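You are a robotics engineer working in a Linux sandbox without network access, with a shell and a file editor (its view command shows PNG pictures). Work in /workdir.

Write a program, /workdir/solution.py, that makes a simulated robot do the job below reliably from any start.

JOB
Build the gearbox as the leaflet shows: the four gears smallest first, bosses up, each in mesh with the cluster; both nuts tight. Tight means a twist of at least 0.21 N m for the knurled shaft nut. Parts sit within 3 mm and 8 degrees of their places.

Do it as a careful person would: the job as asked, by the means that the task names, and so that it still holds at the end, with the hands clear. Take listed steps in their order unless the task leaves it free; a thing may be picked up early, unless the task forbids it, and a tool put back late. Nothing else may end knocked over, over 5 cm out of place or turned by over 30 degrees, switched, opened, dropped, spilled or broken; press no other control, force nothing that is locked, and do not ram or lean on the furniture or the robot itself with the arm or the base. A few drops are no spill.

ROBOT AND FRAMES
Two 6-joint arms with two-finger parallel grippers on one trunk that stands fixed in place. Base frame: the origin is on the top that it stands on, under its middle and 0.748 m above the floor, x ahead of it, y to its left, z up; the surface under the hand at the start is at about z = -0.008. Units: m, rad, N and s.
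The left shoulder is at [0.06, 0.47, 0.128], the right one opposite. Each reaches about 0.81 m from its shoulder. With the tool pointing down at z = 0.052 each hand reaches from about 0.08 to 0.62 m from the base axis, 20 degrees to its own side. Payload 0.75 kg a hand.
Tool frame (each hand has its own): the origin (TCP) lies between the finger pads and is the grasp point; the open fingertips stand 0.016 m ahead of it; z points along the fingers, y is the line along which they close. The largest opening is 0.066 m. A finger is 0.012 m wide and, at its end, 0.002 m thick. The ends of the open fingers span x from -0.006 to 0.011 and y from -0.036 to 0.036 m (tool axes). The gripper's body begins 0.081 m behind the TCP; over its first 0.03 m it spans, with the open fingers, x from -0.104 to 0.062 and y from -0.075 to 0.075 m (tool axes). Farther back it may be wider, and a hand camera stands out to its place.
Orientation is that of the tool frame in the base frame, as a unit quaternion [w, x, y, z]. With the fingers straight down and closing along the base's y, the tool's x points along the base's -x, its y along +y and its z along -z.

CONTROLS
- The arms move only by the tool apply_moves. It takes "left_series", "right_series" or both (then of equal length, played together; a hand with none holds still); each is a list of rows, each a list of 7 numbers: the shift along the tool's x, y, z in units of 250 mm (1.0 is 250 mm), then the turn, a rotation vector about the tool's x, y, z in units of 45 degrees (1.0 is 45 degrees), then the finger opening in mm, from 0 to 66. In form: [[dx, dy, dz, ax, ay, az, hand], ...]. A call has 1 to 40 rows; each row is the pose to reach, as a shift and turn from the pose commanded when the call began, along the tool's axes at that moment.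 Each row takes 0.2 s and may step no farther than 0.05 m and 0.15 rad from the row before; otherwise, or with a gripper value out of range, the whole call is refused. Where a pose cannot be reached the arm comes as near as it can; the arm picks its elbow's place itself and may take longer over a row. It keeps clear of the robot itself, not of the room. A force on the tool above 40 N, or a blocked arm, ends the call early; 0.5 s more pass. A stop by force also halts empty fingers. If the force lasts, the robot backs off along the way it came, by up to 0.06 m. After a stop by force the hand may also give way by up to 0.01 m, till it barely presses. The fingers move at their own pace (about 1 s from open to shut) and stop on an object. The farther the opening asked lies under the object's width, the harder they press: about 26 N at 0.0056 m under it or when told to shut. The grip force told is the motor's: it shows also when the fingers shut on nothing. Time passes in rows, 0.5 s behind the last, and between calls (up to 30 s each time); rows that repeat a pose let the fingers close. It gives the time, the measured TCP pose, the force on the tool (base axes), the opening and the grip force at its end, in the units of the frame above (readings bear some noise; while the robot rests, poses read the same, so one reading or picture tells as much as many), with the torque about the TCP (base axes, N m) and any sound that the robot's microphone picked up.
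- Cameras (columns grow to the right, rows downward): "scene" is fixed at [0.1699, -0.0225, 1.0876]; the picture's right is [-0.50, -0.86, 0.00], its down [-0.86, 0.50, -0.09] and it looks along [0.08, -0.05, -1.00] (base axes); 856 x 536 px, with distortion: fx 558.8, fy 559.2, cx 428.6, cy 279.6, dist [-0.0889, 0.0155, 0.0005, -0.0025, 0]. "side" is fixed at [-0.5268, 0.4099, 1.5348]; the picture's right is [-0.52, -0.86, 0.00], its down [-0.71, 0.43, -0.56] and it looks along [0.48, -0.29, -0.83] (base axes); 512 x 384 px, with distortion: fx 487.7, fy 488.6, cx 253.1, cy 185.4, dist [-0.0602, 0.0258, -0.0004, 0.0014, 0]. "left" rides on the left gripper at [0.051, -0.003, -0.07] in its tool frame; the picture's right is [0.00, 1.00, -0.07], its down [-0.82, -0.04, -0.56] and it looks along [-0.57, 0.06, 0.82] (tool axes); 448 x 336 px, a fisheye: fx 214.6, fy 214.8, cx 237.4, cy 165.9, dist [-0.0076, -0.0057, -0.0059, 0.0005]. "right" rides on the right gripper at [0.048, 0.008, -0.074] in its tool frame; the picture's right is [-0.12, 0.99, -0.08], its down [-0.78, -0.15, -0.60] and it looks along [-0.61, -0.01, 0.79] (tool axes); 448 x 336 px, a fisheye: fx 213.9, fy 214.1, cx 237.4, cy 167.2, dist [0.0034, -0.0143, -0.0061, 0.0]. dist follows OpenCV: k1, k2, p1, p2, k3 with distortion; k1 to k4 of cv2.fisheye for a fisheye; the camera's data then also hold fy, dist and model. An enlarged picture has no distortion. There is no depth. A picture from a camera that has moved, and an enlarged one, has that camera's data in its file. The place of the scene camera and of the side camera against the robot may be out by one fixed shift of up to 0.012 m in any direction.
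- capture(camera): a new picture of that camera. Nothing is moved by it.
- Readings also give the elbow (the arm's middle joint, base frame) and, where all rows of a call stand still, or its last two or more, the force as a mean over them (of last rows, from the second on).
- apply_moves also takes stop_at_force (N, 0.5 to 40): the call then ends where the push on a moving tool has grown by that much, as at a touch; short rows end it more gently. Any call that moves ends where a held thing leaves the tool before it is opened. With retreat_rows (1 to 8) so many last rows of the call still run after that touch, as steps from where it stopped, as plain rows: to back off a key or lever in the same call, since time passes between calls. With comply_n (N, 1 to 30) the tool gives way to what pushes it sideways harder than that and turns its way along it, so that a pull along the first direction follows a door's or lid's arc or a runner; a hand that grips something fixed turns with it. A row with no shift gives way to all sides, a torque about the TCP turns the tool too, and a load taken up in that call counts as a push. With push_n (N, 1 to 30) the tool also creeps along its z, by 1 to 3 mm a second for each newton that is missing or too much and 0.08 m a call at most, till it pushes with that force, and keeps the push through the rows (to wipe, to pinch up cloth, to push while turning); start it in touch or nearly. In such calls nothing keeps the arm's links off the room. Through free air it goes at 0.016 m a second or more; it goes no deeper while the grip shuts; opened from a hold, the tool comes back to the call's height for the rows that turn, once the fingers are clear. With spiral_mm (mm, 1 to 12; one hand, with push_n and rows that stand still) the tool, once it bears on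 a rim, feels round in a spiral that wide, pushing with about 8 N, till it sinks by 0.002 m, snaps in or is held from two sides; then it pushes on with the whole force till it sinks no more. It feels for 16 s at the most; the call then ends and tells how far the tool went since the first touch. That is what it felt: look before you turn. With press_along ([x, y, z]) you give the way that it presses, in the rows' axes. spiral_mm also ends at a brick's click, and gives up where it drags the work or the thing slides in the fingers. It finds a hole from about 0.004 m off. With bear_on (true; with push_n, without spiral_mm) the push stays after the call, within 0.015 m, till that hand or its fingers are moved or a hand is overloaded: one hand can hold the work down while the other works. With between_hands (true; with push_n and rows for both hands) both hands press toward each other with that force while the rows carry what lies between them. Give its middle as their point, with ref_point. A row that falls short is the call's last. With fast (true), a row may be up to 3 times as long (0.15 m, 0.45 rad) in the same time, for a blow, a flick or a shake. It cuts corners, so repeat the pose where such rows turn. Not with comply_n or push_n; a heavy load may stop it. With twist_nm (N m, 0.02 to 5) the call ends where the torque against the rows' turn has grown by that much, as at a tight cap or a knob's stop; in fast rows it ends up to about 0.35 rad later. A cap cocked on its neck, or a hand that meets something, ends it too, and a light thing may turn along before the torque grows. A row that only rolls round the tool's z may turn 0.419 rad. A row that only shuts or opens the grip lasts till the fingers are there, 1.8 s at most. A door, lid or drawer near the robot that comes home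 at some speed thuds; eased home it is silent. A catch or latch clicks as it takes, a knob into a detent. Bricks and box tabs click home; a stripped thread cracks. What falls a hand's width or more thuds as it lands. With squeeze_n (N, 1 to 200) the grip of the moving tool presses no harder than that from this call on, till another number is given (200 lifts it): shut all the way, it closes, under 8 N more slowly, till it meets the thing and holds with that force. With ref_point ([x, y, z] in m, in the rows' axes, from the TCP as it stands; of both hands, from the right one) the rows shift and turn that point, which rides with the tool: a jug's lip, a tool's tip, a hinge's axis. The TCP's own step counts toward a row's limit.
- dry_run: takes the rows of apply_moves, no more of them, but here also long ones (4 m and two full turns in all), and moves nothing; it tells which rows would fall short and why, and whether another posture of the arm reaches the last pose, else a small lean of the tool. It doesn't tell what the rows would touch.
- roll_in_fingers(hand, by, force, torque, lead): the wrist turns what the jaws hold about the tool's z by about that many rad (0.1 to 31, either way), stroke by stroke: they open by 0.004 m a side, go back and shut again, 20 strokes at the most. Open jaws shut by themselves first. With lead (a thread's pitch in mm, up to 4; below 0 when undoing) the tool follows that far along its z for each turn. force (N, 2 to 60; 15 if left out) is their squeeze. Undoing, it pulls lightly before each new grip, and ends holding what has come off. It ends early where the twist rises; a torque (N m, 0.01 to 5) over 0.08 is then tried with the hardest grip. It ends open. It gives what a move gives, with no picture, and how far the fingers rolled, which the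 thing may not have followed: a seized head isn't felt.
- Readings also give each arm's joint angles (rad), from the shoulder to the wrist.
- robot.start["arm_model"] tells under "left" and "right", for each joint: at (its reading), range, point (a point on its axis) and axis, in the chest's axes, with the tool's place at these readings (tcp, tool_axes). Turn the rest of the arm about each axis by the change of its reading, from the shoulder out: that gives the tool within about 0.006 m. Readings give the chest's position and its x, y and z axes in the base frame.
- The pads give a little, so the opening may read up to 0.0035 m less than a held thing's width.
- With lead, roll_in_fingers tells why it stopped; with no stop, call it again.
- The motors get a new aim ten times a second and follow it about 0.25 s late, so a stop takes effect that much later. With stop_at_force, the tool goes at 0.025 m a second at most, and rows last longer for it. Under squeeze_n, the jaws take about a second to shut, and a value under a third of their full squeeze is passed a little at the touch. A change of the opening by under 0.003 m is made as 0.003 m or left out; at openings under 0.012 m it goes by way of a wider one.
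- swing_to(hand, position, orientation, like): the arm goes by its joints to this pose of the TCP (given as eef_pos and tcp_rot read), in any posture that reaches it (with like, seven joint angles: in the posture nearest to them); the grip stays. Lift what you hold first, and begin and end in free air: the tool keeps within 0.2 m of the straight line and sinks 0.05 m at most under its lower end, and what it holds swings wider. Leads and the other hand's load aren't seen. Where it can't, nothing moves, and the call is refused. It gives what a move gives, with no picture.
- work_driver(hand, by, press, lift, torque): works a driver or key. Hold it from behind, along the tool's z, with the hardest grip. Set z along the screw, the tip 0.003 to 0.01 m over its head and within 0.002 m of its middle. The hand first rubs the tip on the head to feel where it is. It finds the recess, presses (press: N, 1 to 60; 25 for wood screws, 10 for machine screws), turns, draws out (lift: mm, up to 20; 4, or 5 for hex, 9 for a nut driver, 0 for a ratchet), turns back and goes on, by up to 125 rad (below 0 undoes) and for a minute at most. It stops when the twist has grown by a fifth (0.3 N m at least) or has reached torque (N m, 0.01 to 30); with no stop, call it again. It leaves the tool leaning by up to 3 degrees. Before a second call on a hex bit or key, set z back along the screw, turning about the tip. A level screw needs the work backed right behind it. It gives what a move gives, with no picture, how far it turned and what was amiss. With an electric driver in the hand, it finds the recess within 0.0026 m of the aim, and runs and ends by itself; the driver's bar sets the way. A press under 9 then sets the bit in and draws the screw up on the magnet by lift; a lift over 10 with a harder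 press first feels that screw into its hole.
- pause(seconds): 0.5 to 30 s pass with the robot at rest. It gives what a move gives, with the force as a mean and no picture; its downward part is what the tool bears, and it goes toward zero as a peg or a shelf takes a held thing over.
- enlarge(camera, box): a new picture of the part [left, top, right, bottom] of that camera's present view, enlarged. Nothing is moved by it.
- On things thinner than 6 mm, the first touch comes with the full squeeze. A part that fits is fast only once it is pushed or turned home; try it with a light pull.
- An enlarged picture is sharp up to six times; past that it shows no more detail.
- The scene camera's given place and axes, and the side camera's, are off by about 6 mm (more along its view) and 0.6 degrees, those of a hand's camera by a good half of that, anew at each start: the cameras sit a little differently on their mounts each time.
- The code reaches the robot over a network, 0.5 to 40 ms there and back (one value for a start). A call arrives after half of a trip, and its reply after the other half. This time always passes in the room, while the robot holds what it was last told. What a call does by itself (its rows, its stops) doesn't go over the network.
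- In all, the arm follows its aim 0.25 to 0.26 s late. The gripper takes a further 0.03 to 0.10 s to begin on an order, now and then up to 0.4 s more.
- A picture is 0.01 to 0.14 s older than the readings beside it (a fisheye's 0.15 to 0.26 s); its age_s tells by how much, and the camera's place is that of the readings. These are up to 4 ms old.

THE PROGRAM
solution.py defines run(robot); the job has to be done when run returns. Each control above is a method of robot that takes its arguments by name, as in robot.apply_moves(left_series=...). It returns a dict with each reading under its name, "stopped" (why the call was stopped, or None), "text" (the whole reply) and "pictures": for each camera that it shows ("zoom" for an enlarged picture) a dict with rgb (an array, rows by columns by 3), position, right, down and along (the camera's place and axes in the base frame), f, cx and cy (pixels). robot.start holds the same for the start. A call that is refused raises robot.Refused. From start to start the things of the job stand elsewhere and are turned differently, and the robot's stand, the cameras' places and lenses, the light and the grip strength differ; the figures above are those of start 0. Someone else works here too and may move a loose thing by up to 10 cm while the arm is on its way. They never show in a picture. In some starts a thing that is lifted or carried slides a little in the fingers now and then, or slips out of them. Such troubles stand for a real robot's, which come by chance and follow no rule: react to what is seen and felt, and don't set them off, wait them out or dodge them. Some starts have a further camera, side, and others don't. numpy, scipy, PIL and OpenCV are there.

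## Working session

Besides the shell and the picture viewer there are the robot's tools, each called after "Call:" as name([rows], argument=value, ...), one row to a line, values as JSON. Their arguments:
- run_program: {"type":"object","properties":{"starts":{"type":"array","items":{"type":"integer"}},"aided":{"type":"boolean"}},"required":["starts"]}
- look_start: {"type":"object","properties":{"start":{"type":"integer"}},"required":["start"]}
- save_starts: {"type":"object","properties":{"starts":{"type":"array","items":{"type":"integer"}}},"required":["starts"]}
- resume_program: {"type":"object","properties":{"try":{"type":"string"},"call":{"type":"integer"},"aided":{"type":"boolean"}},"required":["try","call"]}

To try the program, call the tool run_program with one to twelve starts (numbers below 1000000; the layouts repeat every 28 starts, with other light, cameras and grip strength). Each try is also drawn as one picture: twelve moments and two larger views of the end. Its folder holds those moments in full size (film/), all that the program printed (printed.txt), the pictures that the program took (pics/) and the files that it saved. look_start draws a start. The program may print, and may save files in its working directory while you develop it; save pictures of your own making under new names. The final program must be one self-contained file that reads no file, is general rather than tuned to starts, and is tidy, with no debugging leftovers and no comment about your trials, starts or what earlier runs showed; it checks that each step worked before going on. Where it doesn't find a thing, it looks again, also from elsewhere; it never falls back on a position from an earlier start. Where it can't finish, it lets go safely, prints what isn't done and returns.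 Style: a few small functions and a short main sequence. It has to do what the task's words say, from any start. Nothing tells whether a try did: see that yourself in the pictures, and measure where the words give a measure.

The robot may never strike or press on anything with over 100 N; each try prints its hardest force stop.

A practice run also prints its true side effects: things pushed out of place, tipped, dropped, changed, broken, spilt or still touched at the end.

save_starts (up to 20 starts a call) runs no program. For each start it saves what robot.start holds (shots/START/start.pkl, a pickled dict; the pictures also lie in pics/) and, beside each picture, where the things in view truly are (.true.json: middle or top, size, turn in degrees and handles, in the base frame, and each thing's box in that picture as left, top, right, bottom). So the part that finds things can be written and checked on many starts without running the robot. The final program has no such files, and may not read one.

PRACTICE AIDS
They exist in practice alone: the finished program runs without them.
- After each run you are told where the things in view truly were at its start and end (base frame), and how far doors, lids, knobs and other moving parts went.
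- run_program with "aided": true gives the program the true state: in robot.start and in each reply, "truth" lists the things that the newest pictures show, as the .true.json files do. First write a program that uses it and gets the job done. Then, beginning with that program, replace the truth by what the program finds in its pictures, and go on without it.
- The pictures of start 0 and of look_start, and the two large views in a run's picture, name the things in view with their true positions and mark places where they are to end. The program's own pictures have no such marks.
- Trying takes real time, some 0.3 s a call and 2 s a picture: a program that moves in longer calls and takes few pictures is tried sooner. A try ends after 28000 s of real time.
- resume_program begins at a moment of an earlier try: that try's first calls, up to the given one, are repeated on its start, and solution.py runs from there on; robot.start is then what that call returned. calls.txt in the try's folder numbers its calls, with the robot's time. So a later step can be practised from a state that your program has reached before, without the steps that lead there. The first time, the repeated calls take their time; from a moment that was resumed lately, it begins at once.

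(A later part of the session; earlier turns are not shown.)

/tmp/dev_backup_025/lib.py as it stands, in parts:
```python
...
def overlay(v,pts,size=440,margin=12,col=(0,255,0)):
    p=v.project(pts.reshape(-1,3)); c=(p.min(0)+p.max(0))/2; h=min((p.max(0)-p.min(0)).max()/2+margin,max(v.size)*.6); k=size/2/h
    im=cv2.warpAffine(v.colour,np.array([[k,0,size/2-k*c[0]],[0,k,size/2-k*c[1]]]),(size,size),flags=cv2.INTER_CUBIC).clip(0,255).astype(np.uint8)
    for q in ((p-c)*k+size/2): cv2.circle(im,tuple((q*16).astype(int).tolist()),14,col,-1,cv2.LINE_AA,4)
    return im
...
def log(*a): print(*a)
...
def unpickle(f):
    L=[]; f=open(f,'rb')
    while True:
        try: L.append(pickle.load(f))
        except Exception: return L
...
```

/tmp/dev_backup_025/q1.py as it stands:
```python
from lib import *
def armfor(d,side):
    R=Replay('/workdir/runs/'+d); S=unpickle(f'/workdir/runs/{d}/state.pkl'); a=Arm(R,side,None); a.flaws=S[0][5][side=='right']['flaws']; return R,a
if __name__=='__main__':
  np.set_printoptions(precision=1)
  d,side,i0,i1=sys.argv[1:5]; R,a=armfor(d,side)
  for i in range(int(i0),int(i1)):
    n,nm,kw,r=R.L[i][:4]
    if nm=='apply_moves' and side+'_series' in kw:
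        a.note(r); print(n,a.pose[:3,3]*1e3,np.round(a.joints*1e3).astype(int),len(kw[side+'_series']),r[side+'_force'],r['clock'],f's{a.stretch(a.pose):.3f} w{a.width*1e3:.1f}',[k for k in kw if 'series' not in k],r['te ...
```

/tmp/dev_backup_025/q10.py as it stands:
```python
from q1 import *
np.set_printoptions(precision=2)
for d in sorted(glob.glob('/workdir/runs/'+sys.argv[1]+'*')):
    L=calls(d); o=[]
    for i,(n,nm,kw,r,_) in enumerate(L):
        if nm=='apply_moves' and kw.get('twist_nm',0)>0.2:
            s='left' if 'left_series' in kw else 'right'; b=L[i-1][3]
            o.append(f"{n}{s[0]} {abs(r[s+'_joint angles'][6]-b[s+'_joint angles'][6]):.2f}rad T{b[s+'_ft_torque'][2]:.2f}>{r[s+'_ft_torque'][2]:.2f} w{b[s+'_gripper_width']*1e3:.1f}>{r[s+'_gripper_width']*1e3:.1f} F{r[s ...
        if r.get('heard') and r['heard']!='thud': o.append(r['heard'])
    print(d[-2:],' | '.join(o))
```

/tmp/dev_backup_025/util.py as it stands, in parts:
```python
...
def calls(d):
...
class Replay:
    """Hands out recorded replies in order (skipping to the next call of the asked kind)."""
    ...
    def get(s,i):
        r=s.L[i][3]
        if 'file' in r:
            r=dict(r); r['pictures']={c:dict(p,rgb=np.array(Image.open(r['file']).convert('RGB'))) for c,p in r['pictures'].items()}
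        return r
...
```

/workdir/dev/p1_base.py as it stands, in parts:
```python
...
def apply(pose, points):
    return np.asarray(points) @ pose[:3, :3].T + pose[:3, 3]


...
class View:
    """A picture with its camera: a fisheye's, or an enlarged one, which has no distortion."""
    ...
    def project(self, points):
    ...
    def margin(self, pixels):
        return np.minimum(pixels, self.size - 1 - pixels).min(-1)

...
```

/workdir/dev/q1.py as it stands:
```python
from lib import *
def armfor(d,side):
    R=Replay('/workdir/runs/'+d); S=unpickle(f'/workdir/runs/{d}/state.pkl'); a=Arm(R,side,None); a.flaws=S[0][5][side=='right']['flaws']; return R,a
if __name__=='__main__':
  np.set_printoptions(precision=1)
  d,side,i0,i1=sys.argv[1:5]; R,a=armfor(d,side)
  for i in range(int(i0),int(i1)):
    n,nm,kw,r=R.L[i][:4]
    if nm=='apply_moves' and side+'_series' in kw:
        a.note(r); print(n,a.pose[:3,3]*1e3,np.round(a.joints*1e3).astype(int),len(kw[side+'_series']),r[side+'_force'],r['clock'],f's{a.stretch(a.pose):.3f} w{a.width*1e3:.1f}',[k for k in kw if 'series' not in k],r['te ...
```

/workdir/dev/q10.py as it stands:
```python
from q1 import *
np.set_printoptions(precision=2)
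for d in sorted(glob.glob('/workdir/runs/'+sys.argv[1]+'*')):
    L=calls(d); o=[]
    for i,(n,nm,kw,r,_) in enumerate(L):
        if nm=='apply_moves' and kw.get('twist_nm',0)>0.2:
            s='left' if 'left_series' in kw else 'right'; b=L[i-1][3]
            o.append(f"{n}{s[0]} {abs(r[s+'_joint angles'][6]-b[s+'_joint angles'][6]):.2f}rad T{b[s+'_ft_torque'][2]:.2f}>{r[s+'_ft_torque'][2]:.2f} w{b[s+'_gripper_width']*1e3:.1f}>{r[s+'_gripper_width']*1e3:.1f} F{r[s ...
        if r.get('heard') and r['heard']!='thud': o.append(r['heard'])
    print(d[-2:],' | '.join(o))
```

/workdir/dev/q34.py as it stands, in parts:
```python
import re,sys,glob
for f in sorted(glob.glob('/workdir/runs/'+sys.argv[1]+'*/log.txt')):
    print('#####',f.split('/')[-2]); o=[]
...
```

```bash
cd /workdir/dev; python q34.py 039 | cut -c1-130 | awk '/^#/{printf "\n%s\n",$0; next} {printf "%s; ",$0}' | sed 's/seat-\?[0-2]\.[0-9]//g; s/|d[0-9] //g'; echo; python q10.py 039 | head -40; grep -n "SETBACK" ../runs/039_start59/log.txt | head -3 | cut -c1-200
```

```text
##### 039_start107
260 wash L20 0.5/4 c94 ; 299 coll R20 0.4/3 SB:it does not go on it; 343 coll R10 0.3/7 ; 380 clus R10 0.9/8 ; 422 gear R10 0.8/5 c6 c6 c6 c6 ; 471 gear R0 0.3/5 c7 c6 c5 c5 ; 525 gear L0 relay; 539 gear R0 0.7/6 c6 c5 ; 654 gear R0 0.4/6 c5 ; 692 shim R30 0.8/8 ; 764 brid R20 0.6/7 c8 ; 795 nut R30 relay; 809 nut R0 0.9/2 seat9.3 T ; 901 nut R0  0.7/2 c11 seat10.7 T ; 
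##### 039_start58
78 wash L0 0.2/7 ; 114 coll R20 0.9/4 SB:it does not go on it; 152 coll R0 0.5/7 ; 180 clus L10 0.8/9 ; 212 gear R0 0.7/6 ; 249 gear L0 relay; 265 gear R10 0.0/7 c6 c6 c5 c6 c5 c5 c6 c5 c5 c6 ; 313 gear R0 0.9/8 c4 ; 340 gear R0 0.6/8 c4 c4 ; 382 shim L10 0.7/9 ; 406 brid R10 0.6/6 c8 ; 438 nut R0 0.5/3 seat8.2 T ; 531 nut R0  0.5/2 c11 c11 c11 c11 c11 c11 c11 c11 c11 seat9.5 T ; 
##### 039_start59
128 wash L10 1.0/8 ; 165 coll L0 relay; 178 coll R0 0.5/8 ; 217 clus L20 0.1/8 ; 262 gear R0  SB:left tool SB:it is nowhere to be  SB:it is nowhere to be  SB:it is nowhere to be  SB:it is nowhere to be  SB:it is; 
##### 039_start62
373 wash L10 0.4/8 ; 527 coll R30 1.4/6 ; 573 clus L0 0.2/8 c94 c94 c94 ; 620 gear R10 0.9/3 c65 c64 c62 c7 c7 ; 672 gear L0 1.3/9 ; 734 gear R0 0.4/3 c21 c4 c2 c4 ; 784 gear R0 1.9/1 c20 c6 c4 c2 ; 840 shim L0 1.1/8 c11 c11 c11 ; 870 brid R0 0.5/1 c24 c24 c24 c8 c8 c7 ; 906 nut L0 0.2/5 seat8.9 T ; 990 nut L0  0.5/5 seat8.0 T ; 
##### 039_start65
194 wash L0 0.2/6 seat-3.0; 230 coll R0 0.3/7 ; 266 clus L0 1.4/8 ; 301 gear R0 0.8/8 c5 ; 407 gear R20 0.9/8 c5 ; 448 gear R0 0.5/7 c6 c5 ; 492 gear L0 0.6/8 ; 532 shim L0 0.4/8 ; 567 brid L0 0.1/8 c7 c7 c7 ; 602 nut L0 0.2/0 c13 seat7.1 T ; 691 nut R0  1.2/5 seat8.3 T ; 
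##### 039_start66
98 wash L0 1.3/10 ; 131 coll R0 0.8/7 ; 172 clus L0 0.9/8 ; 217 gear L0 0.3/9 ; 255 gear R0 1.2/5 c7 c6 c6 c6 ; 315 gear R0 SB:it is not between th; 354 gear R0 0.4/5 c6 c6 c5 c6 c6 c6 c6 c5 c5 c6 c5 c6 c5 c5 SB:it catches on its sh seat3.9 c4 ; 433 gear R0 0.7/8 c5 c5 c5 c5 ; 469 shim L10 1.0/7 ; 495 brid L20 2.7/1 c23 c23 c23 c6 c6 ; 543 nut R0 0.6/4 seat9.2 T ; 645 nut R20 relay; 662 nut L0  0.8/3 seat9.4 T ; 
##### 039_start83
314 wash L20 0.6/6 c91 ; 476 coll R0 0.6/8 ; 526 clus L30 1.1/4 ; 573 gear R0 SB:it is not where it w; 603 gear R0 0.7/8 c8 c6 c5 c5 c5 ; 643 gear L0 relay; 657 gear R0 0.6/8 c6 c6 c5 ; 705 gear R0 0.4/5 c5 ; 739 gear R0 0.1/7 ; 776 shim L0 relay; 792 shim R0 1.1/6 ; 823 brid R0 1.1/8 c8 c8 ; 852 nut R0 0.5/5 seat7.1 T ; 956 nut R0  0.3/4 seat7.9 T ; 
##### 039_start88
249 wash L10 0.0/8 ; 279 coll L10 0.4/7 ; 314 clus L0 0.6/7 ; 348 gear R10 0.1/5 c7 c6 c6 ; 391 gear L0 0.5/8 c6 ; 488 gear R0 0.4/5 c6 c6 c6 ; 529 gear R0 0.9/1 c20 c19 ; 561 shim L0 0.6/6 c9 c9 ; 595 brid L0 1.2/6 ; 628 nut R20 relay; 652 nut R0 1.2/0 c13 seat6.7 T ; 749 nut R30 relay; 778 nut L0  0.6/6 seat7.3 T ; 
07 893r 0.16rad T-0.06>-0.16 w25.0>24.5 F33 stop | 894r 0.02rad T-0.16>-0.16 w24.5>24.7 F33 stop | 1003r 0.15rad T-0.04>-0.07 w24.7>24.5 F33 stop | 1004r 0.03rad T-0.07>-0.12 w24.5>24.7 F33 stop
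58 523r 0.15rad T0.06>-0.09 w24.1>24.1 F33 stop | 524r 0.01rad T-0.09>-0.04 w24.1>24.1 F33 stop | 628l 0.12rad T0.07>0.02 w23.9>23.9 F33 stop | 629l 0.02rad T0.02>-0.02 w23.9>23.9 F33 stop
59 
62 981r 0.48rad T0.01>-0.04 w26.2>24.6 F31 stop | 982r 0.02rad T-0.04>-0.15 w24.6>24.6 F31 stop | 1056l 0.17rad T0.02>0.01 w24.3>24.3 F31 stop | 1057l 0.03rad T0.01>-0.10 w24.3>24.6 F31 stop
65 682r 0.43rad T-0.01>-0.08 w25.2>23.7 F30 stop | 683r 0.02rad T-0.08>-0.09 w23.7>23.7 F29 stop | 781l 0.41rad T-0.02>0.03 w25.2>23.5 F29 stop | 782l 0.03rad T0.03>-0.07 w23.5>23.5 F29 stop
66 637r 0.20rad T-0.07>-0.11 w23.8>23.4 F25 stop | 638r 0.03rad T-0.11>0.01 w23.4>23.8 F25 stop | 762l 0.72rad T-0.03>-0.01 w25.0>23.4 F25 stop | 763l 0.02rad T-0.01>-0.05 w23.4>23.4 F25 stop
83 926r 0.43rad T0.03>-0.11 w25.5>23.5 F31 stop | 927r 0.03rad T-0.11>-0.15 w23.5>23.8 F31 stop | 1032r 0.10rad T0.08>-0.12 w23.5>23.5 F31 stop | 1033r 0.03rad T-0.12>-0.16 w23.5>23.5 F31 stop
88 741r 0.34rad T0.03>-0.07 w25.8>24.3 F22 stop | 742r 0.03rad T-0.07>-0.19 w24.3>24.3 F22 stop | 856l 0.12rad T0.01>-0.09 w24.3>23.9 F22 stop | 857l 0.05rad T-0.09>-0.16 w23.9>23.9 F22 stop
122:[272] SETBACK stopped in row 11 (right hand): the held thing left the tool; the comm [array([ 250.9, -167.9,  195.8])]
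126:[322] SETBACK it is nowhere to be seen [array([ 188.9, -627.8,  218.9])]
130:[369] SETBACK it is nowhere to be seen [array([ 190.4, -628.7,  220. ])]
```

View /workdir/runs/039_start59/film.png

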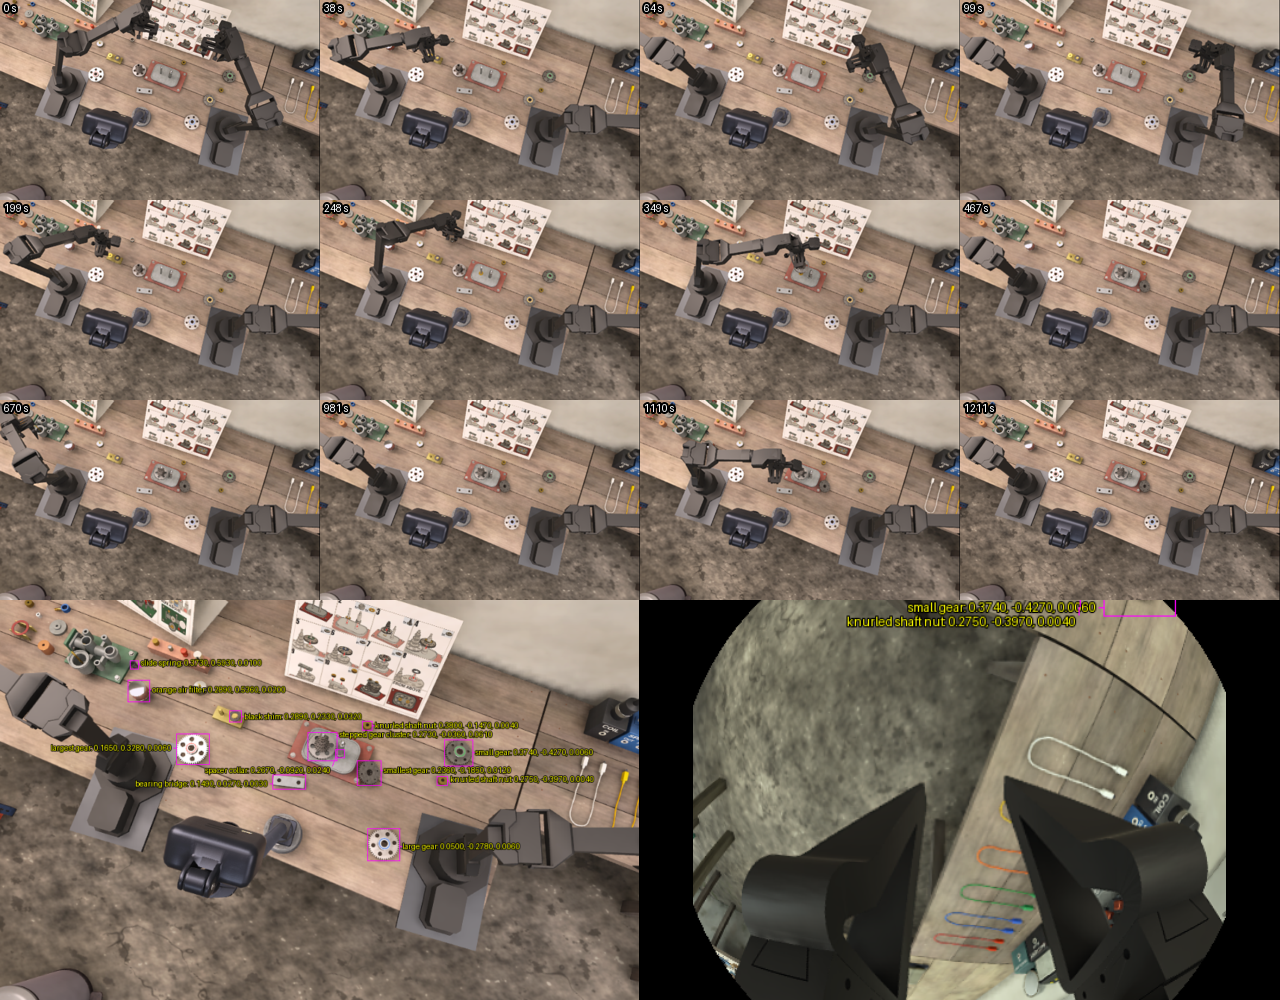

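```bash
cd /workdir/dev && ./L 039_start59 262 370 150; ls ../runs/039_start59/pics | awk -F_ '$1>=275 && $1<=325' | tr '\n' ' '; python - <<'E'
from lib import *
R=Replay('/workdir/runs/039_start59'); ims=[]
P=np.array([0.236,-0.185,0.012])
for n in range(274,323):
    if R.L[n][1]=='enlarge':
        v=View(R.get(n)['pictures']['zoom']); p=v.project(P)
        if v.margin(p)>30 and apply(inv(v.pose),P)[2]>0:
            ims.append(overlay(v,P+np.array(list(product((-.05,.05),(-.05,.05),[0]))),400)); print(n,R.L[n][2])
Image.fromarray(np.hstack(ims[:1]+ims[-2:])).save('/workdir/pics/m.png')
E
```

```text
[262] plan smallest gear 11 (4 7) right [ 0.   0.  72.  61.1] None
[266]   inspect 0.75 [ 0.7 -0.4] 
[268]    descend 0 [ 0.2 -0.8 -0.8]
[269]    descend 0 [-1.   0.5  0.3]
[269]   at grip [-1.   0.4  0.3]
[272]    .. apply_moves {'stopped': 'stopped in row 11 (right hand): the held thing left the tool; the commanded pose is now the measured one', 'heard
[272] SETBACK stopped in row 11 (right hand): the held thing left the tool; the comm [array([ 250.9, -167.9,  195.8])]
[285]   candidate 0.22 [ 241.  -185.    -0.9]
[303]   candidate 0.17 [172.  342.   -0.9]
[322]   candidate 0.19 [ 316.  -169.    -0.9]
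[322] SETBACK it is nowhere to be seen [array([ 188.9, -627.8,  218.9])]
[332]   candidate 0.22 [ 241.  -185.    -0.9]
[350]   candidate 0.17 [172.  342.   -0.9]
[369]   candidate 0.20 [ 310.  -164.    -0.9]
[369] SETBACK it is nowhere to be seen [array([ 190.4, -628.7,  220. ])]
284_left.json 284_left.png 286_zoom.json 286_zoom.png 299_zoom.json 299_zoom.png 311_zoom.json 311_zoom.png 312_zoom.json 312_zoom.png 313_zoom.json 313_zoom.png 314_zoom.json 314_zoom.png 315_zoom.json 315_zoom.png 316_zoom.json 316_zoom.png 317_zoom.json 317_zoom.png 318_zoom.json 318_zoom.png 319_zoom.json 319_zoom.png 323_zoom.json 323_zoom.png 281 {'camera': 'scene', 'box': [267, 167, 588, 368]}
307 {'camera': 'right', 'box': [111, 8, 331, 228]}
310 {'camera': 'right', 'box': [111, 7, 332, 227]}
```

View /workdir/pics/m.png

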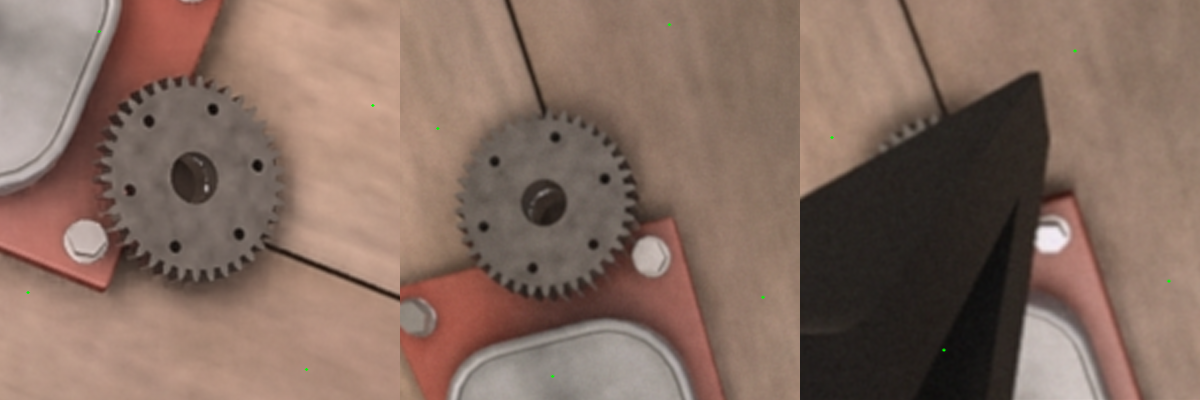

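```bash
cd /workdir/dev && python - <<'E'
from lib import *
import glob,re
C={c[0]:c for c in unpickle('/workdir/runs/039_start58/calls.pkl')}
for n in (523,524,628,629): print(n,C[n][3]['stopped'][:230], C[n][3]['clock'])
for pre in ('01','02','033','039'):
  for f in sorted(glob.glob('/workdir/runs/'+pre+'*/log.txt')):
    L=open(f).read().splitlines(); name=''
    for i,l in enumerate(L):
        if '=====' in l: name=l[12:-6]
        if 'SETBACK' in l and 'left the tool' in l:
            prev=[x for x in L[:i] if '..' not in x][-1]
            ex=[x for x in L[i:i+14] if 'examine' in x or 'fallen' in x]
            print(f.split('/')[-2],name,prev[6:16].strip(),l[l.rindex('(['):][1:24],'->',ex[0][8:75] if ex else None)
E
```

```text
523 stopped in row 8 (right hand): the torque grew by the amount asked; the commanded pose is now the measured one 879.2
524 stopped in row 3 (right hand): the torque grew by the amount asked; the commanded pose is now the measured one 880.4
628 stopped in row 6 (left hand): the torque grew by the amount asked; the commanded pose is now the measured one 1103.4
629 stopped in row 3 (left hand): the torque grew by the amount asked; the commanded pose is now the measured one 1104.5Traceback (most recent call last):
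  File "<stdin>", line 13, in <module>
ValueError: substring not found
```

```bash
cd /workdir/dev && cat > q36.py <<'E'
import glob,sys,re
for pre in sys.argv[1:]:
  for f in sorted(glob.glob('/workdir/runs/'+pre+'*/log.txt')):
    L=open(f).read().splitlines(); name=''
    for i,l in enumerate(L):
        if '=====' in l: name=l[12:-6]
        if 'SETBACK' in l and 'left the tool' in l:
            prev=[x for x in L[:i] if '..' not in x][-1]
            ex=[x for x in L[i:i+14] if 'examine' in x or 'fallen' in x]
            print(re.sub(' +',' ',f"{f.split('/')[-2]} {name} {prev[6:16].strip()} {l[l.rfind('(['):][1:24]} -> {ex[0][8:62] if ex else None}"))
E
python q36.py 01 02 033 039
```

```text
011_start0 large gear held 0.4 -> None
011_start0 black shim at grip -> None
011_start2 largest gear held 0.5 -> None
018_start56 smallest gear at grip [152.7, -3.8, 133.5])] -> examine 0.70 [151.8 -5.4 -3.5] [0.4 1. ] ['', '', ''
018_start56 small gear at grip [ 401.1, -452.8, 65.4 -> examine 0.74 [ 399.3 -453.3 -5.5] [-0. 0.2] ['', '
021_start77 small gear at grip [352.6, 200.3, 64.5])] -> examine 0.67 [348.5 205.1 -6. ] [-0.3 -0.2] ['', '', 
023_start34 bridge at grip [ 324.5, -136.9, 146.6 -> examine 0.82 [ 350.2 -145.1 -10.5] [ 1.4 -0.3] ['', '
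023_start36 smallest gear at grip [ 248.1, -378.9, 193.6 -> examine 0.74 [ 246.1 -422.4 -1.9] [-0. -0.3] ['', '
023_start40 large gear at grip [ 234.6, -344.2, 147.8 -> examine 0.78 [ 233.8 -346.8 -6.9] [-0.1 -0.4] ['', '
023_start43 black shim at grip [213. , -94.9, 185.1])] -> examine 0.65 [ 162.6 -100.3 0.6] [1.8 1.1] ['', '',
023_start47 large gear at grip [ 236.3, -196.9, 177.9 -> None
024_start42 bronze washer descend [ 275. , -114.3, 123.1 -> examine 0.75 [ 413.4 -398. -9.4] [-0.7 2.2] ['', '
024_start42 bronze washer at grip [ 399.7, -375.2, 175.3 -> examine 0.77 [ 432.8 -512.7 -8.9] [0.2 1.6] ['', '',
024_start42 gear cluster at grip [ 274.8, -116.1, 246.7 -> None
024_start85 large gear at grip [ 380.5, -332.8, 65.8 -> examine 0.75 [ 381.3 -334.8 -2.5] [-0. 0.] ['', '',
025_start42 large gear at grip [462.3, 180.5, 60.4])] -> examine 0.76 [466.5 187.1 -10.5] [ 0.4 -0.4] ['', '', 
025_start45 second nut at grip [ 358.8, -170.7, 175.7 -> examine 0.76 [ 331.2 -190. -0.2] [ 3. -2.] ['', '',
025_start51 second nut at grip [ 302.2, -137.3, 183.9 -> examine 0.44 [ 454.8 -179.8 0.8] [-3.4 0.3] ['', '
033_start55 bronze washer sink 97 [252.6, -89.9, 127.1])] -> None
033_start79 bronze washer sink 86 [242.7, -94.1, 127.6])] -> None
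039_start59 smallest gear at grip [ 250.9, -167.9, 195.8 -> None
```

Call:
run_program(starts=[68,69,70,71,72,73,74,78])

```text
start 68: the program ran to its end; ended at 1077 s after 1167 calls; force stops 0; side effects: none; picture: runs/040_start68/film.png
truly, at the start (base frame, m): bronze washer middle [0.214, 0.188, 0.026], turned -91.0 degrees; spacer collar middle [0.308, -0.275, -0.003], turned -140.0 degrees; black shim middle [0.213, 0.14, 0.026], turned -91.0 degrees; stepped gear cluster middle [0.327, 0.073, 0.032], turned -164.0 degrees; smallest gear middle [0.074, -0.323, -0.001], turned 81.0 degrees; small gear middle [0.289, -0.578, -0.001], turned 1.0 degrees; large gear middle [0.229, -0.347, -0.001], turned 2.0 degrees; largest gear middle [0.31, 0.201, -0.001], turned 124.0 degrees; bearing bridge middle [0.038, 0.192, -0.004], turned -13.0 degrees; knurled shaft nut middle [0.089, -0.094, -0.003], turned -121.0 degrees; knurled shaft nut middle [0.303, -0.001, -0.003], turned -97.0 degrees; leaflet middle [0.505, -0.297, 0.121], turned -88.0 degrees; throttle slide middle [0.343, 0.31, 0.03], turned -66.0 degrees; knurled tower cap middle [0.239, 0.307, 0.006], turned -56.0 degrees; red choke plunger middle [0.343, 0.36, 0.026], turned -91.0 degrees; orange air filter middle [0.183, 0.357, 0.014], turned -48.0 degrees
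truly, at the end (base frame, m): bronze washer middle [0.222, -0.128, 0.013], turned -83.0 degrees; spacer collar middle [0.22, -0.185, 0.018], turned -61.0 degrees; black shim middle [0.22, -0.185, 0.095], turned -111.0 degrees; stepped gear cluster middle [0.222, -0.128, 0.055], turned -134.0 degrees; smallest gear middle [0.22, -0.185, 0.033], turned 72.0 degrees; small gear middle [0.22, -0.185, 0.051], turned 86.0 degrees; large gear middle [0.221, -0.185, 0.068], turned 27.0 degrees; largest gear middle [0.22, -0.185, 0.085], turned 87.0 degrees; bearing bridge middle [0.221, -0.157, 0.102], turned -91.0 degrees; knurled shaft nut middle [0.22, -0.185, 0.114], turned -148.0 degrees; knurled shaft nut middle [0.222, -0.128, 0.114], turned -128.0 degrees; float chamber lid middle [0.298, 0.797, -0.002], turned -91.0 degrees; blue fuel union middle [0.364, 0.819, -0.004], turned 119.0 degrees
The gearbox is built.

start 69: the program ran to its end; ended at 1658 s after 1314 calls; force stops 0; side effects: none; picture: runs/040_start69/film.png
truly, at the start (base frame, m): bronze washer middle [0.221, 0.214, 0.036], turned -85.0 degrees; spacer collar middle [0.374, -0.138, 0.006], turned 49.0 degrees; black shim middle [0.225, 0.165, 0.036], turned -85.0 degrees; stepped gear cluster middle [0.361, 0.176, 0.041], turned -108.0 degrees; smallest gear middle [0.079, 0.176, 0.008], turned -5.0 degrees; small gear middle [0.094, -0.281, 0.008], turned 174.0 degrees; large gear middle [0.207, -0.36, 0.008], turned 39.0 degrees; largest gear middle [0.339, -0.501, 0.008], turned 74.0 degrees; bearing bridge middle [0.131, 0.0, 0.005], turned -122.0 degrees; knurled shaft nut middle [0.248, -0.496, 0.006], turned 25.0 degrees; knurled shaft nut middle [0.185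, -0.224, 0.006], turned -99.0 degrees; leaflet middle [0.587, -0.118, 0.133], turned -91.0 degrees; knurled tower cap middle [0.252, 0.301, 0.015], turned -127.0 degrees; throttle slide middle [0.337, 0.346, 0.04], turned -60.0 degrees; red choke plunger middle [0.331, 0.398, 0.036], turned -85.0 degrees; orange air filter middle [0.203, 0.384, 0.024], turned -87.0 degrees
truly, at the end (base frame, m): spacer collar middle [0.267, -0.157, 0.027], turned 64.0 degrees; black shim middle [0.267, -0.158, 0.106], turned -104.0 degrees; stepped gear cluster middle [0.262, -0.099, 0.065], turned -124.0 degrees; smallest gear middle [0.266, -0.158, 0.043], turned -34.0 degrees; small gear middle [0.267, -0.157, 0.06], turned 152.0 degrees; large gear middle [0.267, -0.158, 0.078], turned 70.0 degrees; largest gear middle [0.267, -0.157, 0.095], turned 144.0 degrees; bearing bridge middle [0.264, -0.128, 0.113], turned -85.0 degrees; knurled shaft nut middle [0.262, -0.099, 0.126], turned -38.0 degrees; knurled shaft nut middle [0.267, -0.158, 0.126], turned 178.0 degrees; red fibre gasket middle [0.178, 0.913, 0.026], turned -85.0 degrees; float chamber lid middle [0.241, 0.828, 0.006], turned -85.0 degrees; blue fuel union middle [0.304, 0.857, 0.005], turned 125.0 degrees; slide spring middle [0.279, 0.533, 0.011], turned -37.0 degrees; brass main jet middle [0.323, 0.502, 0.03], turned -85.0 degrees; leaflet middle [0.473, 0.671, 0.133], turned -85.0 degrees
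The gearbox is built.

start 70: the program ran to its end; ended at 1206 s after 815 calls; force stops 0; side effects: none; picture: runs/040_start70/film.png
truly, at the start (base frame, m): bronze washer middle [0.265, 0.195, 0.029], turned -91.0 degrees; spacer collar middle [0.36, -0.103, -0.001], turned -12.0 degrees; black shim middle [0.265, 0.145, 0.029], turned -91.0 degrees; stepped gear cluster middle [0.276, 0.028, 0.035], turned 31.0 degrees; smallest gear middle [0.161, -0.343, 0.001], turned -120.0 degrees; small gear middle [0.484, -0.495, 0.001], turned 6.0 degrees; large gear middle [0.465, 0.171, 0.001], turned 146.0 degrees; largest gear middle [0.313, -0.531, 0.001], turned -172.0 degrees; bearing bridge middle [0.163, 0.019, -0.002], turned 63.0 degrees; knurled shaft nut middle [0.377, 0.015, -0.001], turned -131.0 degrees; knurled shaft nut middle [0.401, 0.098, -0.001], turned -95.0 degrees; leaflet middle [0.535, -0.209, 0.129], turned -90.0 degrees; throttle slide middle [0.393, 0.322, 0.029], turned -66.0 degrees; knurled tower cap middle [0.339, 0.287, 0.007], turned -95.0 degrees; red choke plunger middle [0.393, 0.369, 0.026], turned -91.0 degrees; silver pilot jet middle [0.394, 0.417, 0.023], turned -91.0 degrees
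truly, at the end (base frame, m): bronze washer middle [0.275, -0.12, 0.015], turned -77.0 degrees; spacer collar middle [0.274, -0.18, 0.021], turned -115.0 degrees; black shim middle [0.275, -0.18, 0.1], turned -108.0 degrees; stepped gear cluster middle [0.275, -0.12, 0.059], turned 40.0 degrees; smallest gear middle [0.274, -0.179, 0.037], turned 23.0 degrees; small gear middle [0.274, -0.179, 0.054], turned 157.0 degrees; large gear middle [0.274, -0.179, 0.072], turned 129.0 degrees; largest gear middle [0.274, -0.179, 0.09], turned -105.0 degrees; bearing bridge middle [0.275, -0.151, 0.108], turned 89.0 degrees; knurled shaft nut middle [0.274, -0.18, 0.12], turned 129.0 degrees; knurled shaft nut middle [0.275, -0.12, 0.121], turned -81.0 degrees; orange air filter middle [0.238, 0.45, 0.015], turned -98.0 degrees; slide spring middle [0.298, 0.485, 0.006], turned -144.0 degrees
The gearbox is built.

start 71: the program ran to its end; ended at 1171 s after 771 calls; force stops 0; side effects: none; picture: runs/040_start71/film.png
truly, at the start (base frame, m): bronze washer middle [0.243, 0.266, 0.034], turned -84.0 degrees; spacer collar middle [0.193, -0.111, 0.005], turned 81.0 degrees; black shim middle [0.247, 0.219, 0.034], turned -84.0 degrees; stepped gear cluster middle [0.131, 0.157, 0.039], turned 21.0 degrees; smallest gear middle [0.423, -0.262, 0.007], turned -19.0 degrees; small gear middle [0.087, -0.095, 0.007], turned -88.0 degrees; large gear middle [0.249, -0.381, 0.007], turned 94.0 degrees; largest gear middle [0.112, -0.212, 0.007], turned 23.0 degrees; bearing bridge middle [0.34, 0.178, 0.004], turned 30.0 degrees; knurled shaft nut middle [0.421, -0.475, 0.005], turned 153.0 degrees; knurled shaft nut middle [0.286, -0.247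, 0.005], turned -44.0 degrees; leaflet middle [0.564, 0.006, 0.127], turned -86.0 degrees; throttle slide middle [0.355, 0.407, 0.036], turned -59.0 degrees; knurled tower cap middle [0.216, 0.399, 0.013], turned -51.0 degrees
truly, at the end (base frame, m): bronze washer middle [0.289, -0.046, 0.02], turned -96.0 degrees; spacer collar middle [0.295, -0.103, 0.026], turned 65.0 degrees; black shim middle [0.295, -0.103, 0.101], turned -115.0 degrees; stepped gear cluster middle [0.289, -0.046, 0.062], turned 34.0 degrees; small gear middle [0.295, -0.103, 0.057], turned -113.0 degrees; large gear middle [0.295, -0.102, 0.074], turned 132.0 degrees; largest gear middle [0.295, -0.103, 0.091], turned 2.0 degrees; bearing bridge middle [0.293, -0.075, 0.108], turned -84.0 degrees; knurled shaft nut middle [0.289, -0.047, 0.121], turned -68.0 degrees; knurled shaft nut middle [0.295, -0.103, 0.12], turned 63.0 degrees; red fibre gasket middle [0.187, 0.965, 0.025], turned -84.0 degrees; slide spring middle [0.291, 0.574, 0.01], turned -83.0 degrees; brass main jet middle [0.339, 0.551, 0.027], turned -84.0 degrees; leaflet middle [0.486, 0.729, 0.127], turned -84.0 degrees; orange air filter middle [0.281, 0.457, 0.021], turned -97.0 degrees
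The gearbox is built.

start 72: the program ran to its end; ended at 1287 s after 740 calls; force stops 0; side effects: none; picture: runs/040_start72/film.png
truly, at the start (base frame, m): bronze washer middle [0.225, 0.273, 0.035], turned -87.0 degrees; spacer collar middle [0.207, -0.207, 0.006], turned -89.0 degrees; black shim middle [0.227, 0.226, 0.035], turned -87.0 degrees; stepped gear cluster middle [0.056, 0.179, 0.04], turned -134.0 degrees; smallest gear middle [0.212, -0.336, 0.008], turned 156.0 degrees; small gear middle [0.383, -0.368, 0.008], turned 6.0 degrees; large gear middle [0.36, 0.273, 0.008], turned -43.0 degrees; largest gear middle [0.08, -0.149, 0.008], turned 76.0 degrees; bearing bridge middle [0.342, 0.089, 0.005], turned 48.0 degrees; knurled shaft nut middle [0.439, 0.149, 0.006], turned -138.0 degrees; knurled shaft nut middle [0.35, -0.235, 0.006], turned 60.0 degrees; throttle slide middle [0.344, 0.402, 0.04], turned -62.0 degrees; leaflet middle [0.576, -0.104, 0.136], turned -86.0 degrees; knurled tower cap middle [0.204, 0.407, 0.016], turned -137.0 degrees; red choke plunger middle [0.341, 0.454, 0.036], turned -87.0 degrees; silver pilot jet middle [0.338, 0.506, 0.033], turned -87.0 degrees
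truly, at the end (base frame, m): bronze washer middle [0.255, -0.041, 0.022], turned -75.0 degrees; spacer collar middle [0.258, -0.098, 0.027], turned -116.0 degrees; black shim middle [0.258, -0.098, 0.103], turned -91.0 degrees; stepped gear cluster middle [0.255, -0.041, 0.064], turned -117.0 degrees; smallest gear middle [0.258, -0.098, 0.042], turned 164.0 degrees; small gear middle [0.258, -0.097, 0.059], turned 59.0 degrees; large gear middle [0.258, -0.098, 0.076], turned -102.0 degrees; largest gear middle [0.258, -0.098, 0.093], turned 52.0 degrees; bearing bridge middle [0.256, -0.07, 0.11], turned 93.0 degrees; knurled shaft nut middle [0.255, -0.041, 0.122], turned 164.0 degrees; knurled shaft nut middle [0.258, -0.098, 0.122], turned 54.0 degrees; float chamber lid middle [0.235, 0.853, 0.006], turned -107.0 degrees; slide spring middle [0.238, 0.586, 0.012], turned -54.0 degrees; orange air filter middle [0.227, 0.509, 0.024], turned -36.0 degrees; brass main jet middle [0.336, 0.559, 0.031], turned -87.0 degrees; blue fuel union middle [0.328, 0.914, 0.006], turned 123.0 degrees
The gearbox is built.

start 73: the program ran to its end; ended at 1073 s after 787 calls; force stops 0; side effects: none; picture: runs/040_start73/film.png
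truly, at the start (base frame, m): bronze washer middle [0.249, 0.295, 0.033], turned -91.0 degrees; spacer collar middle [0.411, -0.045, 0.004], turned 93.0 degrees; black shim middle [0.248, 0.248, 0.033], turned -91.0 degrees; stepped gear cluster middle [0.423, 0.283, 0.038], turned -69.0 degrees; smallest gear middle [0.362, -0.423, 0.006], turned -81.0 degrees; small gear middle [0.232, -0.304, 0.006], turned 28.0 degrees; large gear middle [0.317, 0.116, 0.006], turned -90.0 degrees; largest gear middle [0.353, -0.283, 0.006], turned 176.0 degrees; bearing bridge middle [0.143, -0.018, 0.003], turned -91.0 degrees; knurled shaft nut middle [0.275, -0.422, 0.004], turned 1.0 degrees; knurled shaft nut middle [0.36, -0.176, 0.004], turned -132.0 degrees; leaflet middle [0.565, -0.085, 0.131], turned -94.0 degrees; throttle slide middle [0.377, 0.425, 0.034], turned -66.0 degrees; knurled tower cap middle [0.247, 0.402, 0.012], turned -44.0 degrees; red choke plunger middle [0.377, 0.471, 0.03], turned -91.0 degrees; orange air filter middle [0.295, 0.488, 0.019], turned -110.0 degrees
truly, at the end (base frame, m): bronze washer middle [0.259, -0.02, 0.019], turned -81.0 degrees; black shim middle [0.257, -0.077, 0.1], turned -110.0 degrees; stepped gear cluster middle [0.259, -0.02, 0.061], turned -146.0 degrees; smallest gear middle [0.258, -0.076, 0.039], turned -28.0 degrees; small gear middle [0.257, -0.076, 0.056], turned 48.0 degrees; large gear middle [0.258, -0.077, 0.073], turned -88.0 degrees; largest gear middle [0.258, -0.076, 0.09], turned -148.0 degrees; bearing bridge middle [0.258, -0.048, 0.107], turned -92.0 degrees; knurled shaft nut middle [0.258, -0.02, 0.119], turned 171.0 degrees; knurled shaft nut middle [0.258, -0.077, 0.119], turned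 66.0 degrees; slide spring middle [0.319, 0.594, 0.01], turned -59.0 degrees; float chamber lid middle [0.33, 0.905, 0.004], turned -91.0 degrees; brass main jet middle [0.379, 0.565, 0.025], turned -91.0 degrees; orange air filter middle [0.295, 0.488, 0.019], turned -110.0 degrees; silver pilot jet middle [0.378, 0.518, 0.027], turned -91.0 degrees
The gearbox is built.

start 74: the program ran to its end; ended at 1280 s after 740 calls; force stops 0; side effects: none; picture: runs/040_start74/film.png
truly, at the start (base frame, m): bronze washer middle [0.297, 0.31, 0.03], turned -95.0 degrees; spacer collar middle [0.141, -0.023, 0.001], turned -175.0 degrees; black shim middle [0.293, 0.264, 0.03], turned -95.0 degrees; stepped gear cluster middle [0.136, 0.101, 0.035], turned 154.0 degrees; smallest gear middle [0.303, -0.371, 0.003], turned 94.0 degrees; small gear middle [0.408, 0.275, 0.003], turned -166.0 degrees; large gear middle [0.085, -0.217, 0.003], turned -77.0 degrees; largest gear middle [0.345, -0.254, 0.003], turned 110.0 degrees; bearing bridge middle [0.353, 0.185, 0.001], turned -139.0 degrees; knurled shaft nut middle [0.192, -0.01, 0.002], turned -179.0 degrees; knurled shaft nut middle [0.168, -0.175, 0.002], turned 148.0 degrees; leaflet middle [0.584, -0.033, 0.127], turned -102.0 degrees; throttle slide middle [0.434, 0.421, 0.036], turned -70.0 degrees; knurled tower cap middle [0.37, 0.431, 0.011], turned -112.0 degrees; orange air filter middle [0.285, 0.476, 0.02], turned -70.0 degrees; red choke plunger middle [0.437, 0.474, 0.032], turned -95.0 degrees
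truly, at the end (base frame, m): bronze washer middle [0.284, -0.005, 0.017], turned -74.0 degrees; spacer collar middle [0.278, -0.061, 0.022], turned -178.0 degrees; black shim middle [0.279, -0.061, 0.096], turned -90.0 degrees; stepped gear cluster middle [0.283, -0.005, 0.058], turned 173.0 degrees; smallest gear middle [0.279, -0.061, 0.037], turned 138.0 degrees; small gear middle [0.279, -0.061, 0.053], turned 133.0 degrees; large gear middle [0.278, -0.061, 0.07], turned -96.0 degrees; largest gear middle [0.279, -0.061, 0.086], turned 135.0 degrees; bearing bridge middle [0.281, -0.034, 0.103], turned 84.0 degrees; knurled shaft nut middle [0.278, -0.061, 0.115], turned 70.0 degrees; knurled shaft nut middle [0.283, -0.006, 0.115], turned 78.0 degrees; orange air filter middle [0.285, 0.476, 0.02], turned -70.0 degrees
The gearbox is built.

start 78: the program ran to its end; ended at 1239 s after 845 calls; force stops 0; side effects: none; picture: runs/040_start78/film.png
truly, at the start (base frame, m): bronze washer middle [0.174, 0.346, 0.028], turned -92.0 degrees; spacer collar middle [0.384, -0.287, -0.002], turned 161.0 degrees; black shim middle [0.172, 0.297, 0.028], turned -92.0 degrees; stepped gear cluster middle [0.01, 0.176, 0.033], turned -111.0 degrees; smallest gear middle [0.333, 0.287, 0.0], turned -119.0 degrees; small gear middle [-0.011, -0.159, 0.0], turned -146.0 degrees; large gear middle [0.111, -0.205, 0.0], turned -18.0 degrees; largest gear middle [0.248, -0.351, 0.0], turned 114.0 degrees; bearing bridge middle [0.316, 0.066, -0.003], turned 126.0 degrees; knurled shaft nut middle [0.225, 0.36, -0.002], turned -157.0 degrees; knurled shaft nut middle [0.248, -0.252, -0.002], turned -77.0 degrees; leaflet middle [0.484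, -0.011, 0.117], turned -82.0 degrees; throttle slide middle [0.304, 0.472, 0.027], turned -67.0 degrees; red choke plunger middle [0.305, 0.518, 0.024], turned -92.0 degrees; knurled tower cap middle [0.245, 0.442, 0.006], turned -152.0 degrees; silver pilot jet middle [0.307, 0.564, 0.021], turned -92.0 degrees
truly, at the end (base frame, m): bronze washer middle [0.177, 0.03, 0.014], turned 145.0 degrees; spacer collar middle [0.174, -0.029, 0.019], turned -81.0 degrees; black shim middle [0.174, -0.029, 0.097], turned 22.0 degrees; stepped gear cluster middle [0.177, 0.03, 0.057], turned -73.0 degrees; smallest gear middle [0.175, -0.029, 0.035], turned -104.0 degrees; small gear middle [0.174, -0.028, 0.052], turned -67.0 degrees; large gear middle [0.174, -0.028, 0.07], turned 85.0 degrees; largest gear middle [0.175, -0.028, 0.087], turned 12.0 degrees; bearing bridge middle [0.175, 0.0, 0.105], turned 88.0 degrees; knurled shaft nut middle [0.177, 0.03, 0.118], turned -154.0 degrees; knurled shaft nut middle [0.174, -0.029, 0.117], turned -52.0 degrees; slide spring middle [0.213, 0.657, 0.005], turned -133.0 degrees; brass main jet middle [0.309, 0.611, 0.019], turned -92.0 degrees; orange air filter middle [0.216, 0.513, 0.013], turned -37.0 degrees; silver pilot jet middle [0.307, 0.564, 0.021], turned -92.0 degrees; red choke plunger middle [0.305, 0.518, 0.024], turned -92.0 degrees
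The gearbox is built.
```

```bash
cd /workdir/dev && mkdir -p v6 && cp p?_*.py v6/; python q34.py 040 | cut -c1-170 | sed 's/seat-\?[0-2]\.[0-9]//g; s/|d[0-9] //g; s/ seat[0-9]*\.[0-9] T//' | awk '/^#/{print; next} /SB|seat|UPR/||gsub(/ c[0-9]/,"&")>5{print}'; python q36.py 040; grep -h "hub" ../runs/039*/log.txt ../runs/040*/log.txt | awk '{printf "%.2f ", $(NF-1)-$NF/2}'; echo; python q10.py 040 | sed 's/ w[0-9.>]* F[0-9]* stop//g'
```

```text
##### 040_start68
##### 040_start69
244 wash L20 0.1/0 SB:it does not go on it
281 wash L20 0.7/2 SB:it does not go on it
311 wash L20 SB:left tool
342 wash R10 SB:it is not between th
497 gear R30 1.4/8 c63 c60 seat3.5 seat3.6 seat3.5 seat3.5 seat4.2 c4 seat4.1 c4 
656 gear R0 SB:it is not where it w
752 shim R30 0.4/7 seat3.1 
881 nut R20 relay SB:left tool
920 nut R0 SB:it lies upside down 
923 UPRIGHT R40 relay
957 UPRIGHT R20 relay
1092 nut R0 SB:left tool
##### 040_start70
500 shim R30 0.4/6 c12 c12 c12 c12 c12 c12 c12 c12 c12 c12 c12 c12 c12 c12 SB:it catches on its sh 
##### 040_start71
171 coll R10 1.0/3 SB:it does not go on it
362 gear R0 0.2/10 c6 c5 c5 c5 c5 c5 
##### 040_start72
209 gear R0 SB:left tool
279 gear R0 SB:left tool
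309 gear R0 0.7/7 c5 c5 c5 c5 c5 c4 c5 
489 nut R0 SB:left tool
##### 040_start73
245 clus L10 SB:it is not where it w
##### 040_start74
143 coll R0 0.6/8 seat-3.0
213 gear R0 0.6/8 c6 c5 c4 c4 c4 c4 c5 
##### 040_start78
170 wash L20 1.1/4 SB:it does not go on it
206 wash L10 SB:left tool
355 gear L0 SB:left tool 
475 gear R0 SB:left tool
040_start69 bronze washer at grip [219.6, 39.1, 187.3])] -> examine 0.76 [187.3 107. 2.8] [-4.1 -2.4] ['', '', 
040_start69 first nut at grip [ 182.6, -222.4, 63.2 -> fallen 0.68 0 [ 146.2 -222.9 3.4] ['', '', '']
040_start69 second nut at grip [ 252.4, -492.1, 175.6 -> fallen 0.74 0 [ 213.4 -480.1 3.4] ['', '', '']
040_start72 smallest gear at grip [ 215.5, -335.4, 189.3 -> examine 0.78 [ 215.3 -340.7 1.2] [-0.4 -0.2] ['', '
040_start72 small gear at grip [ 383.7, -369. , 72.4 -> examine 0.74 [ 381.1 -369.5 1.5] [-0.4 0.1] ['', '
040_start72 first nut at grip [ 353. , -235. , 64.9 -> fallen 0.73 0 [ 354.6 -241.9 2.3] ['', '', '']
040_start78 bronze washer at grip [ 90.3, 230.5, 51.4])] -> examine 0.79 [ 85.1 227.5 -7.1] [-0.4 -6.3] ['', '', 
040_start78 smallest gear plate [ [182.1, -29.4, 157. ])] -> None
040_start78 largest gear at grip [183.1, -35.6, 187.5])] -> examine 0.72 [ 174.6 -136.5 0.6] [-0.8 -8.4] ['', '
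-0.02 0.02 0.02 0.01 0.01 -0.01 0.01 0.01 0.00 -0.00 0.02 0.00 0.00 0.01 0.00 0.01 -0.04 0.01 0.01 0.03 -0.00 0.53 0.00 0.01 0.23 0.00 0.01 0.01 0.00 0.04 0.03 0.03 0.01 -0.01 -0.00 0.05 0.01 -0.02 0.01 0.04 0.03 0.01 
68 1066r 0.07rad T0.05>0.04 | 1067r 0.01rad T0.04>0.02 | 1157r 0.54rad T-0.01>-0.06 | 1158r 0.02rad T-0.06>-0.05
69 1075r 0.48rad T-0.01>-0.11 | 1076r 0.04rad T-0.11>-0.03 | 1304r 0.43rad T0.04>-0.02 | 1305r 0.02rad T-0.02>-0.11
70 704r 0.53rad T0.00>-0.06 | 705r 0.03rad T-0.06>-0.12 | 805r 0.38rad T0.07>-0.03 | 806r 0.03rad T-0.03>-0.03
71 652r 0.15rad T0.03>-0.08 | 653r 0.02rad T-0.08>-0.13 | 761r 0.12rad T-0.01>-0.17 | 762r 0.03rad T-0.17>-0.05
72 616r 0.35rad T-0.01>-0.03 | 617r 0.03rad T-0.03>-0.18 | 730r 0.05rad T-0.05>-0.05 | 731r 0.03rad T-0.05>-0.15
73 671r 0.23rad T-0.02>0.05 | 672r 0.01rad T0.05>-0.01 | 777r 0.76rad T0.09>0.02 | 778r 0.03rad T0.02>-0.05
74 536r 0.98rad T0.03>0.29 w23.8>23.8 F20 NO | 544r 0.13rad T-0.03>0.00 | 545r 0.07rad T0.00>0.03 | 642r 0.99rad T0.04>0.12 w25.1>23.6 F21 NO | 657r 0.72rad T0.02>0.00 | 658r 0.58rad T0.00>0.30 w24.3>23.0 F21 NO | 666r 0.96rad T0.00>-0.04 | 667r 0.61rad T-0.04>-0.09 w24.9>19.6 F21 NO | 682r 0.98rad T0.06>0.29 w23.9>24.3 F21 NO | 707r 0.98rad T0.07>0.31 w23.6>24.3 F20 NO | 718r 0.98rad T-0.01>0.34 w23.4>24.1 F21 NO | 730r 0.04rad T0.03>0.01 | 731r 0.27rad T0.01>-0.11
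78 708r 0.08rad T0.02>-0.09 | 709r 0.03rad T-0.09>-0.13 | 835l 0.10rad T0.03>-0.04 | 836l 0.01rad T-0.04>0.02
```

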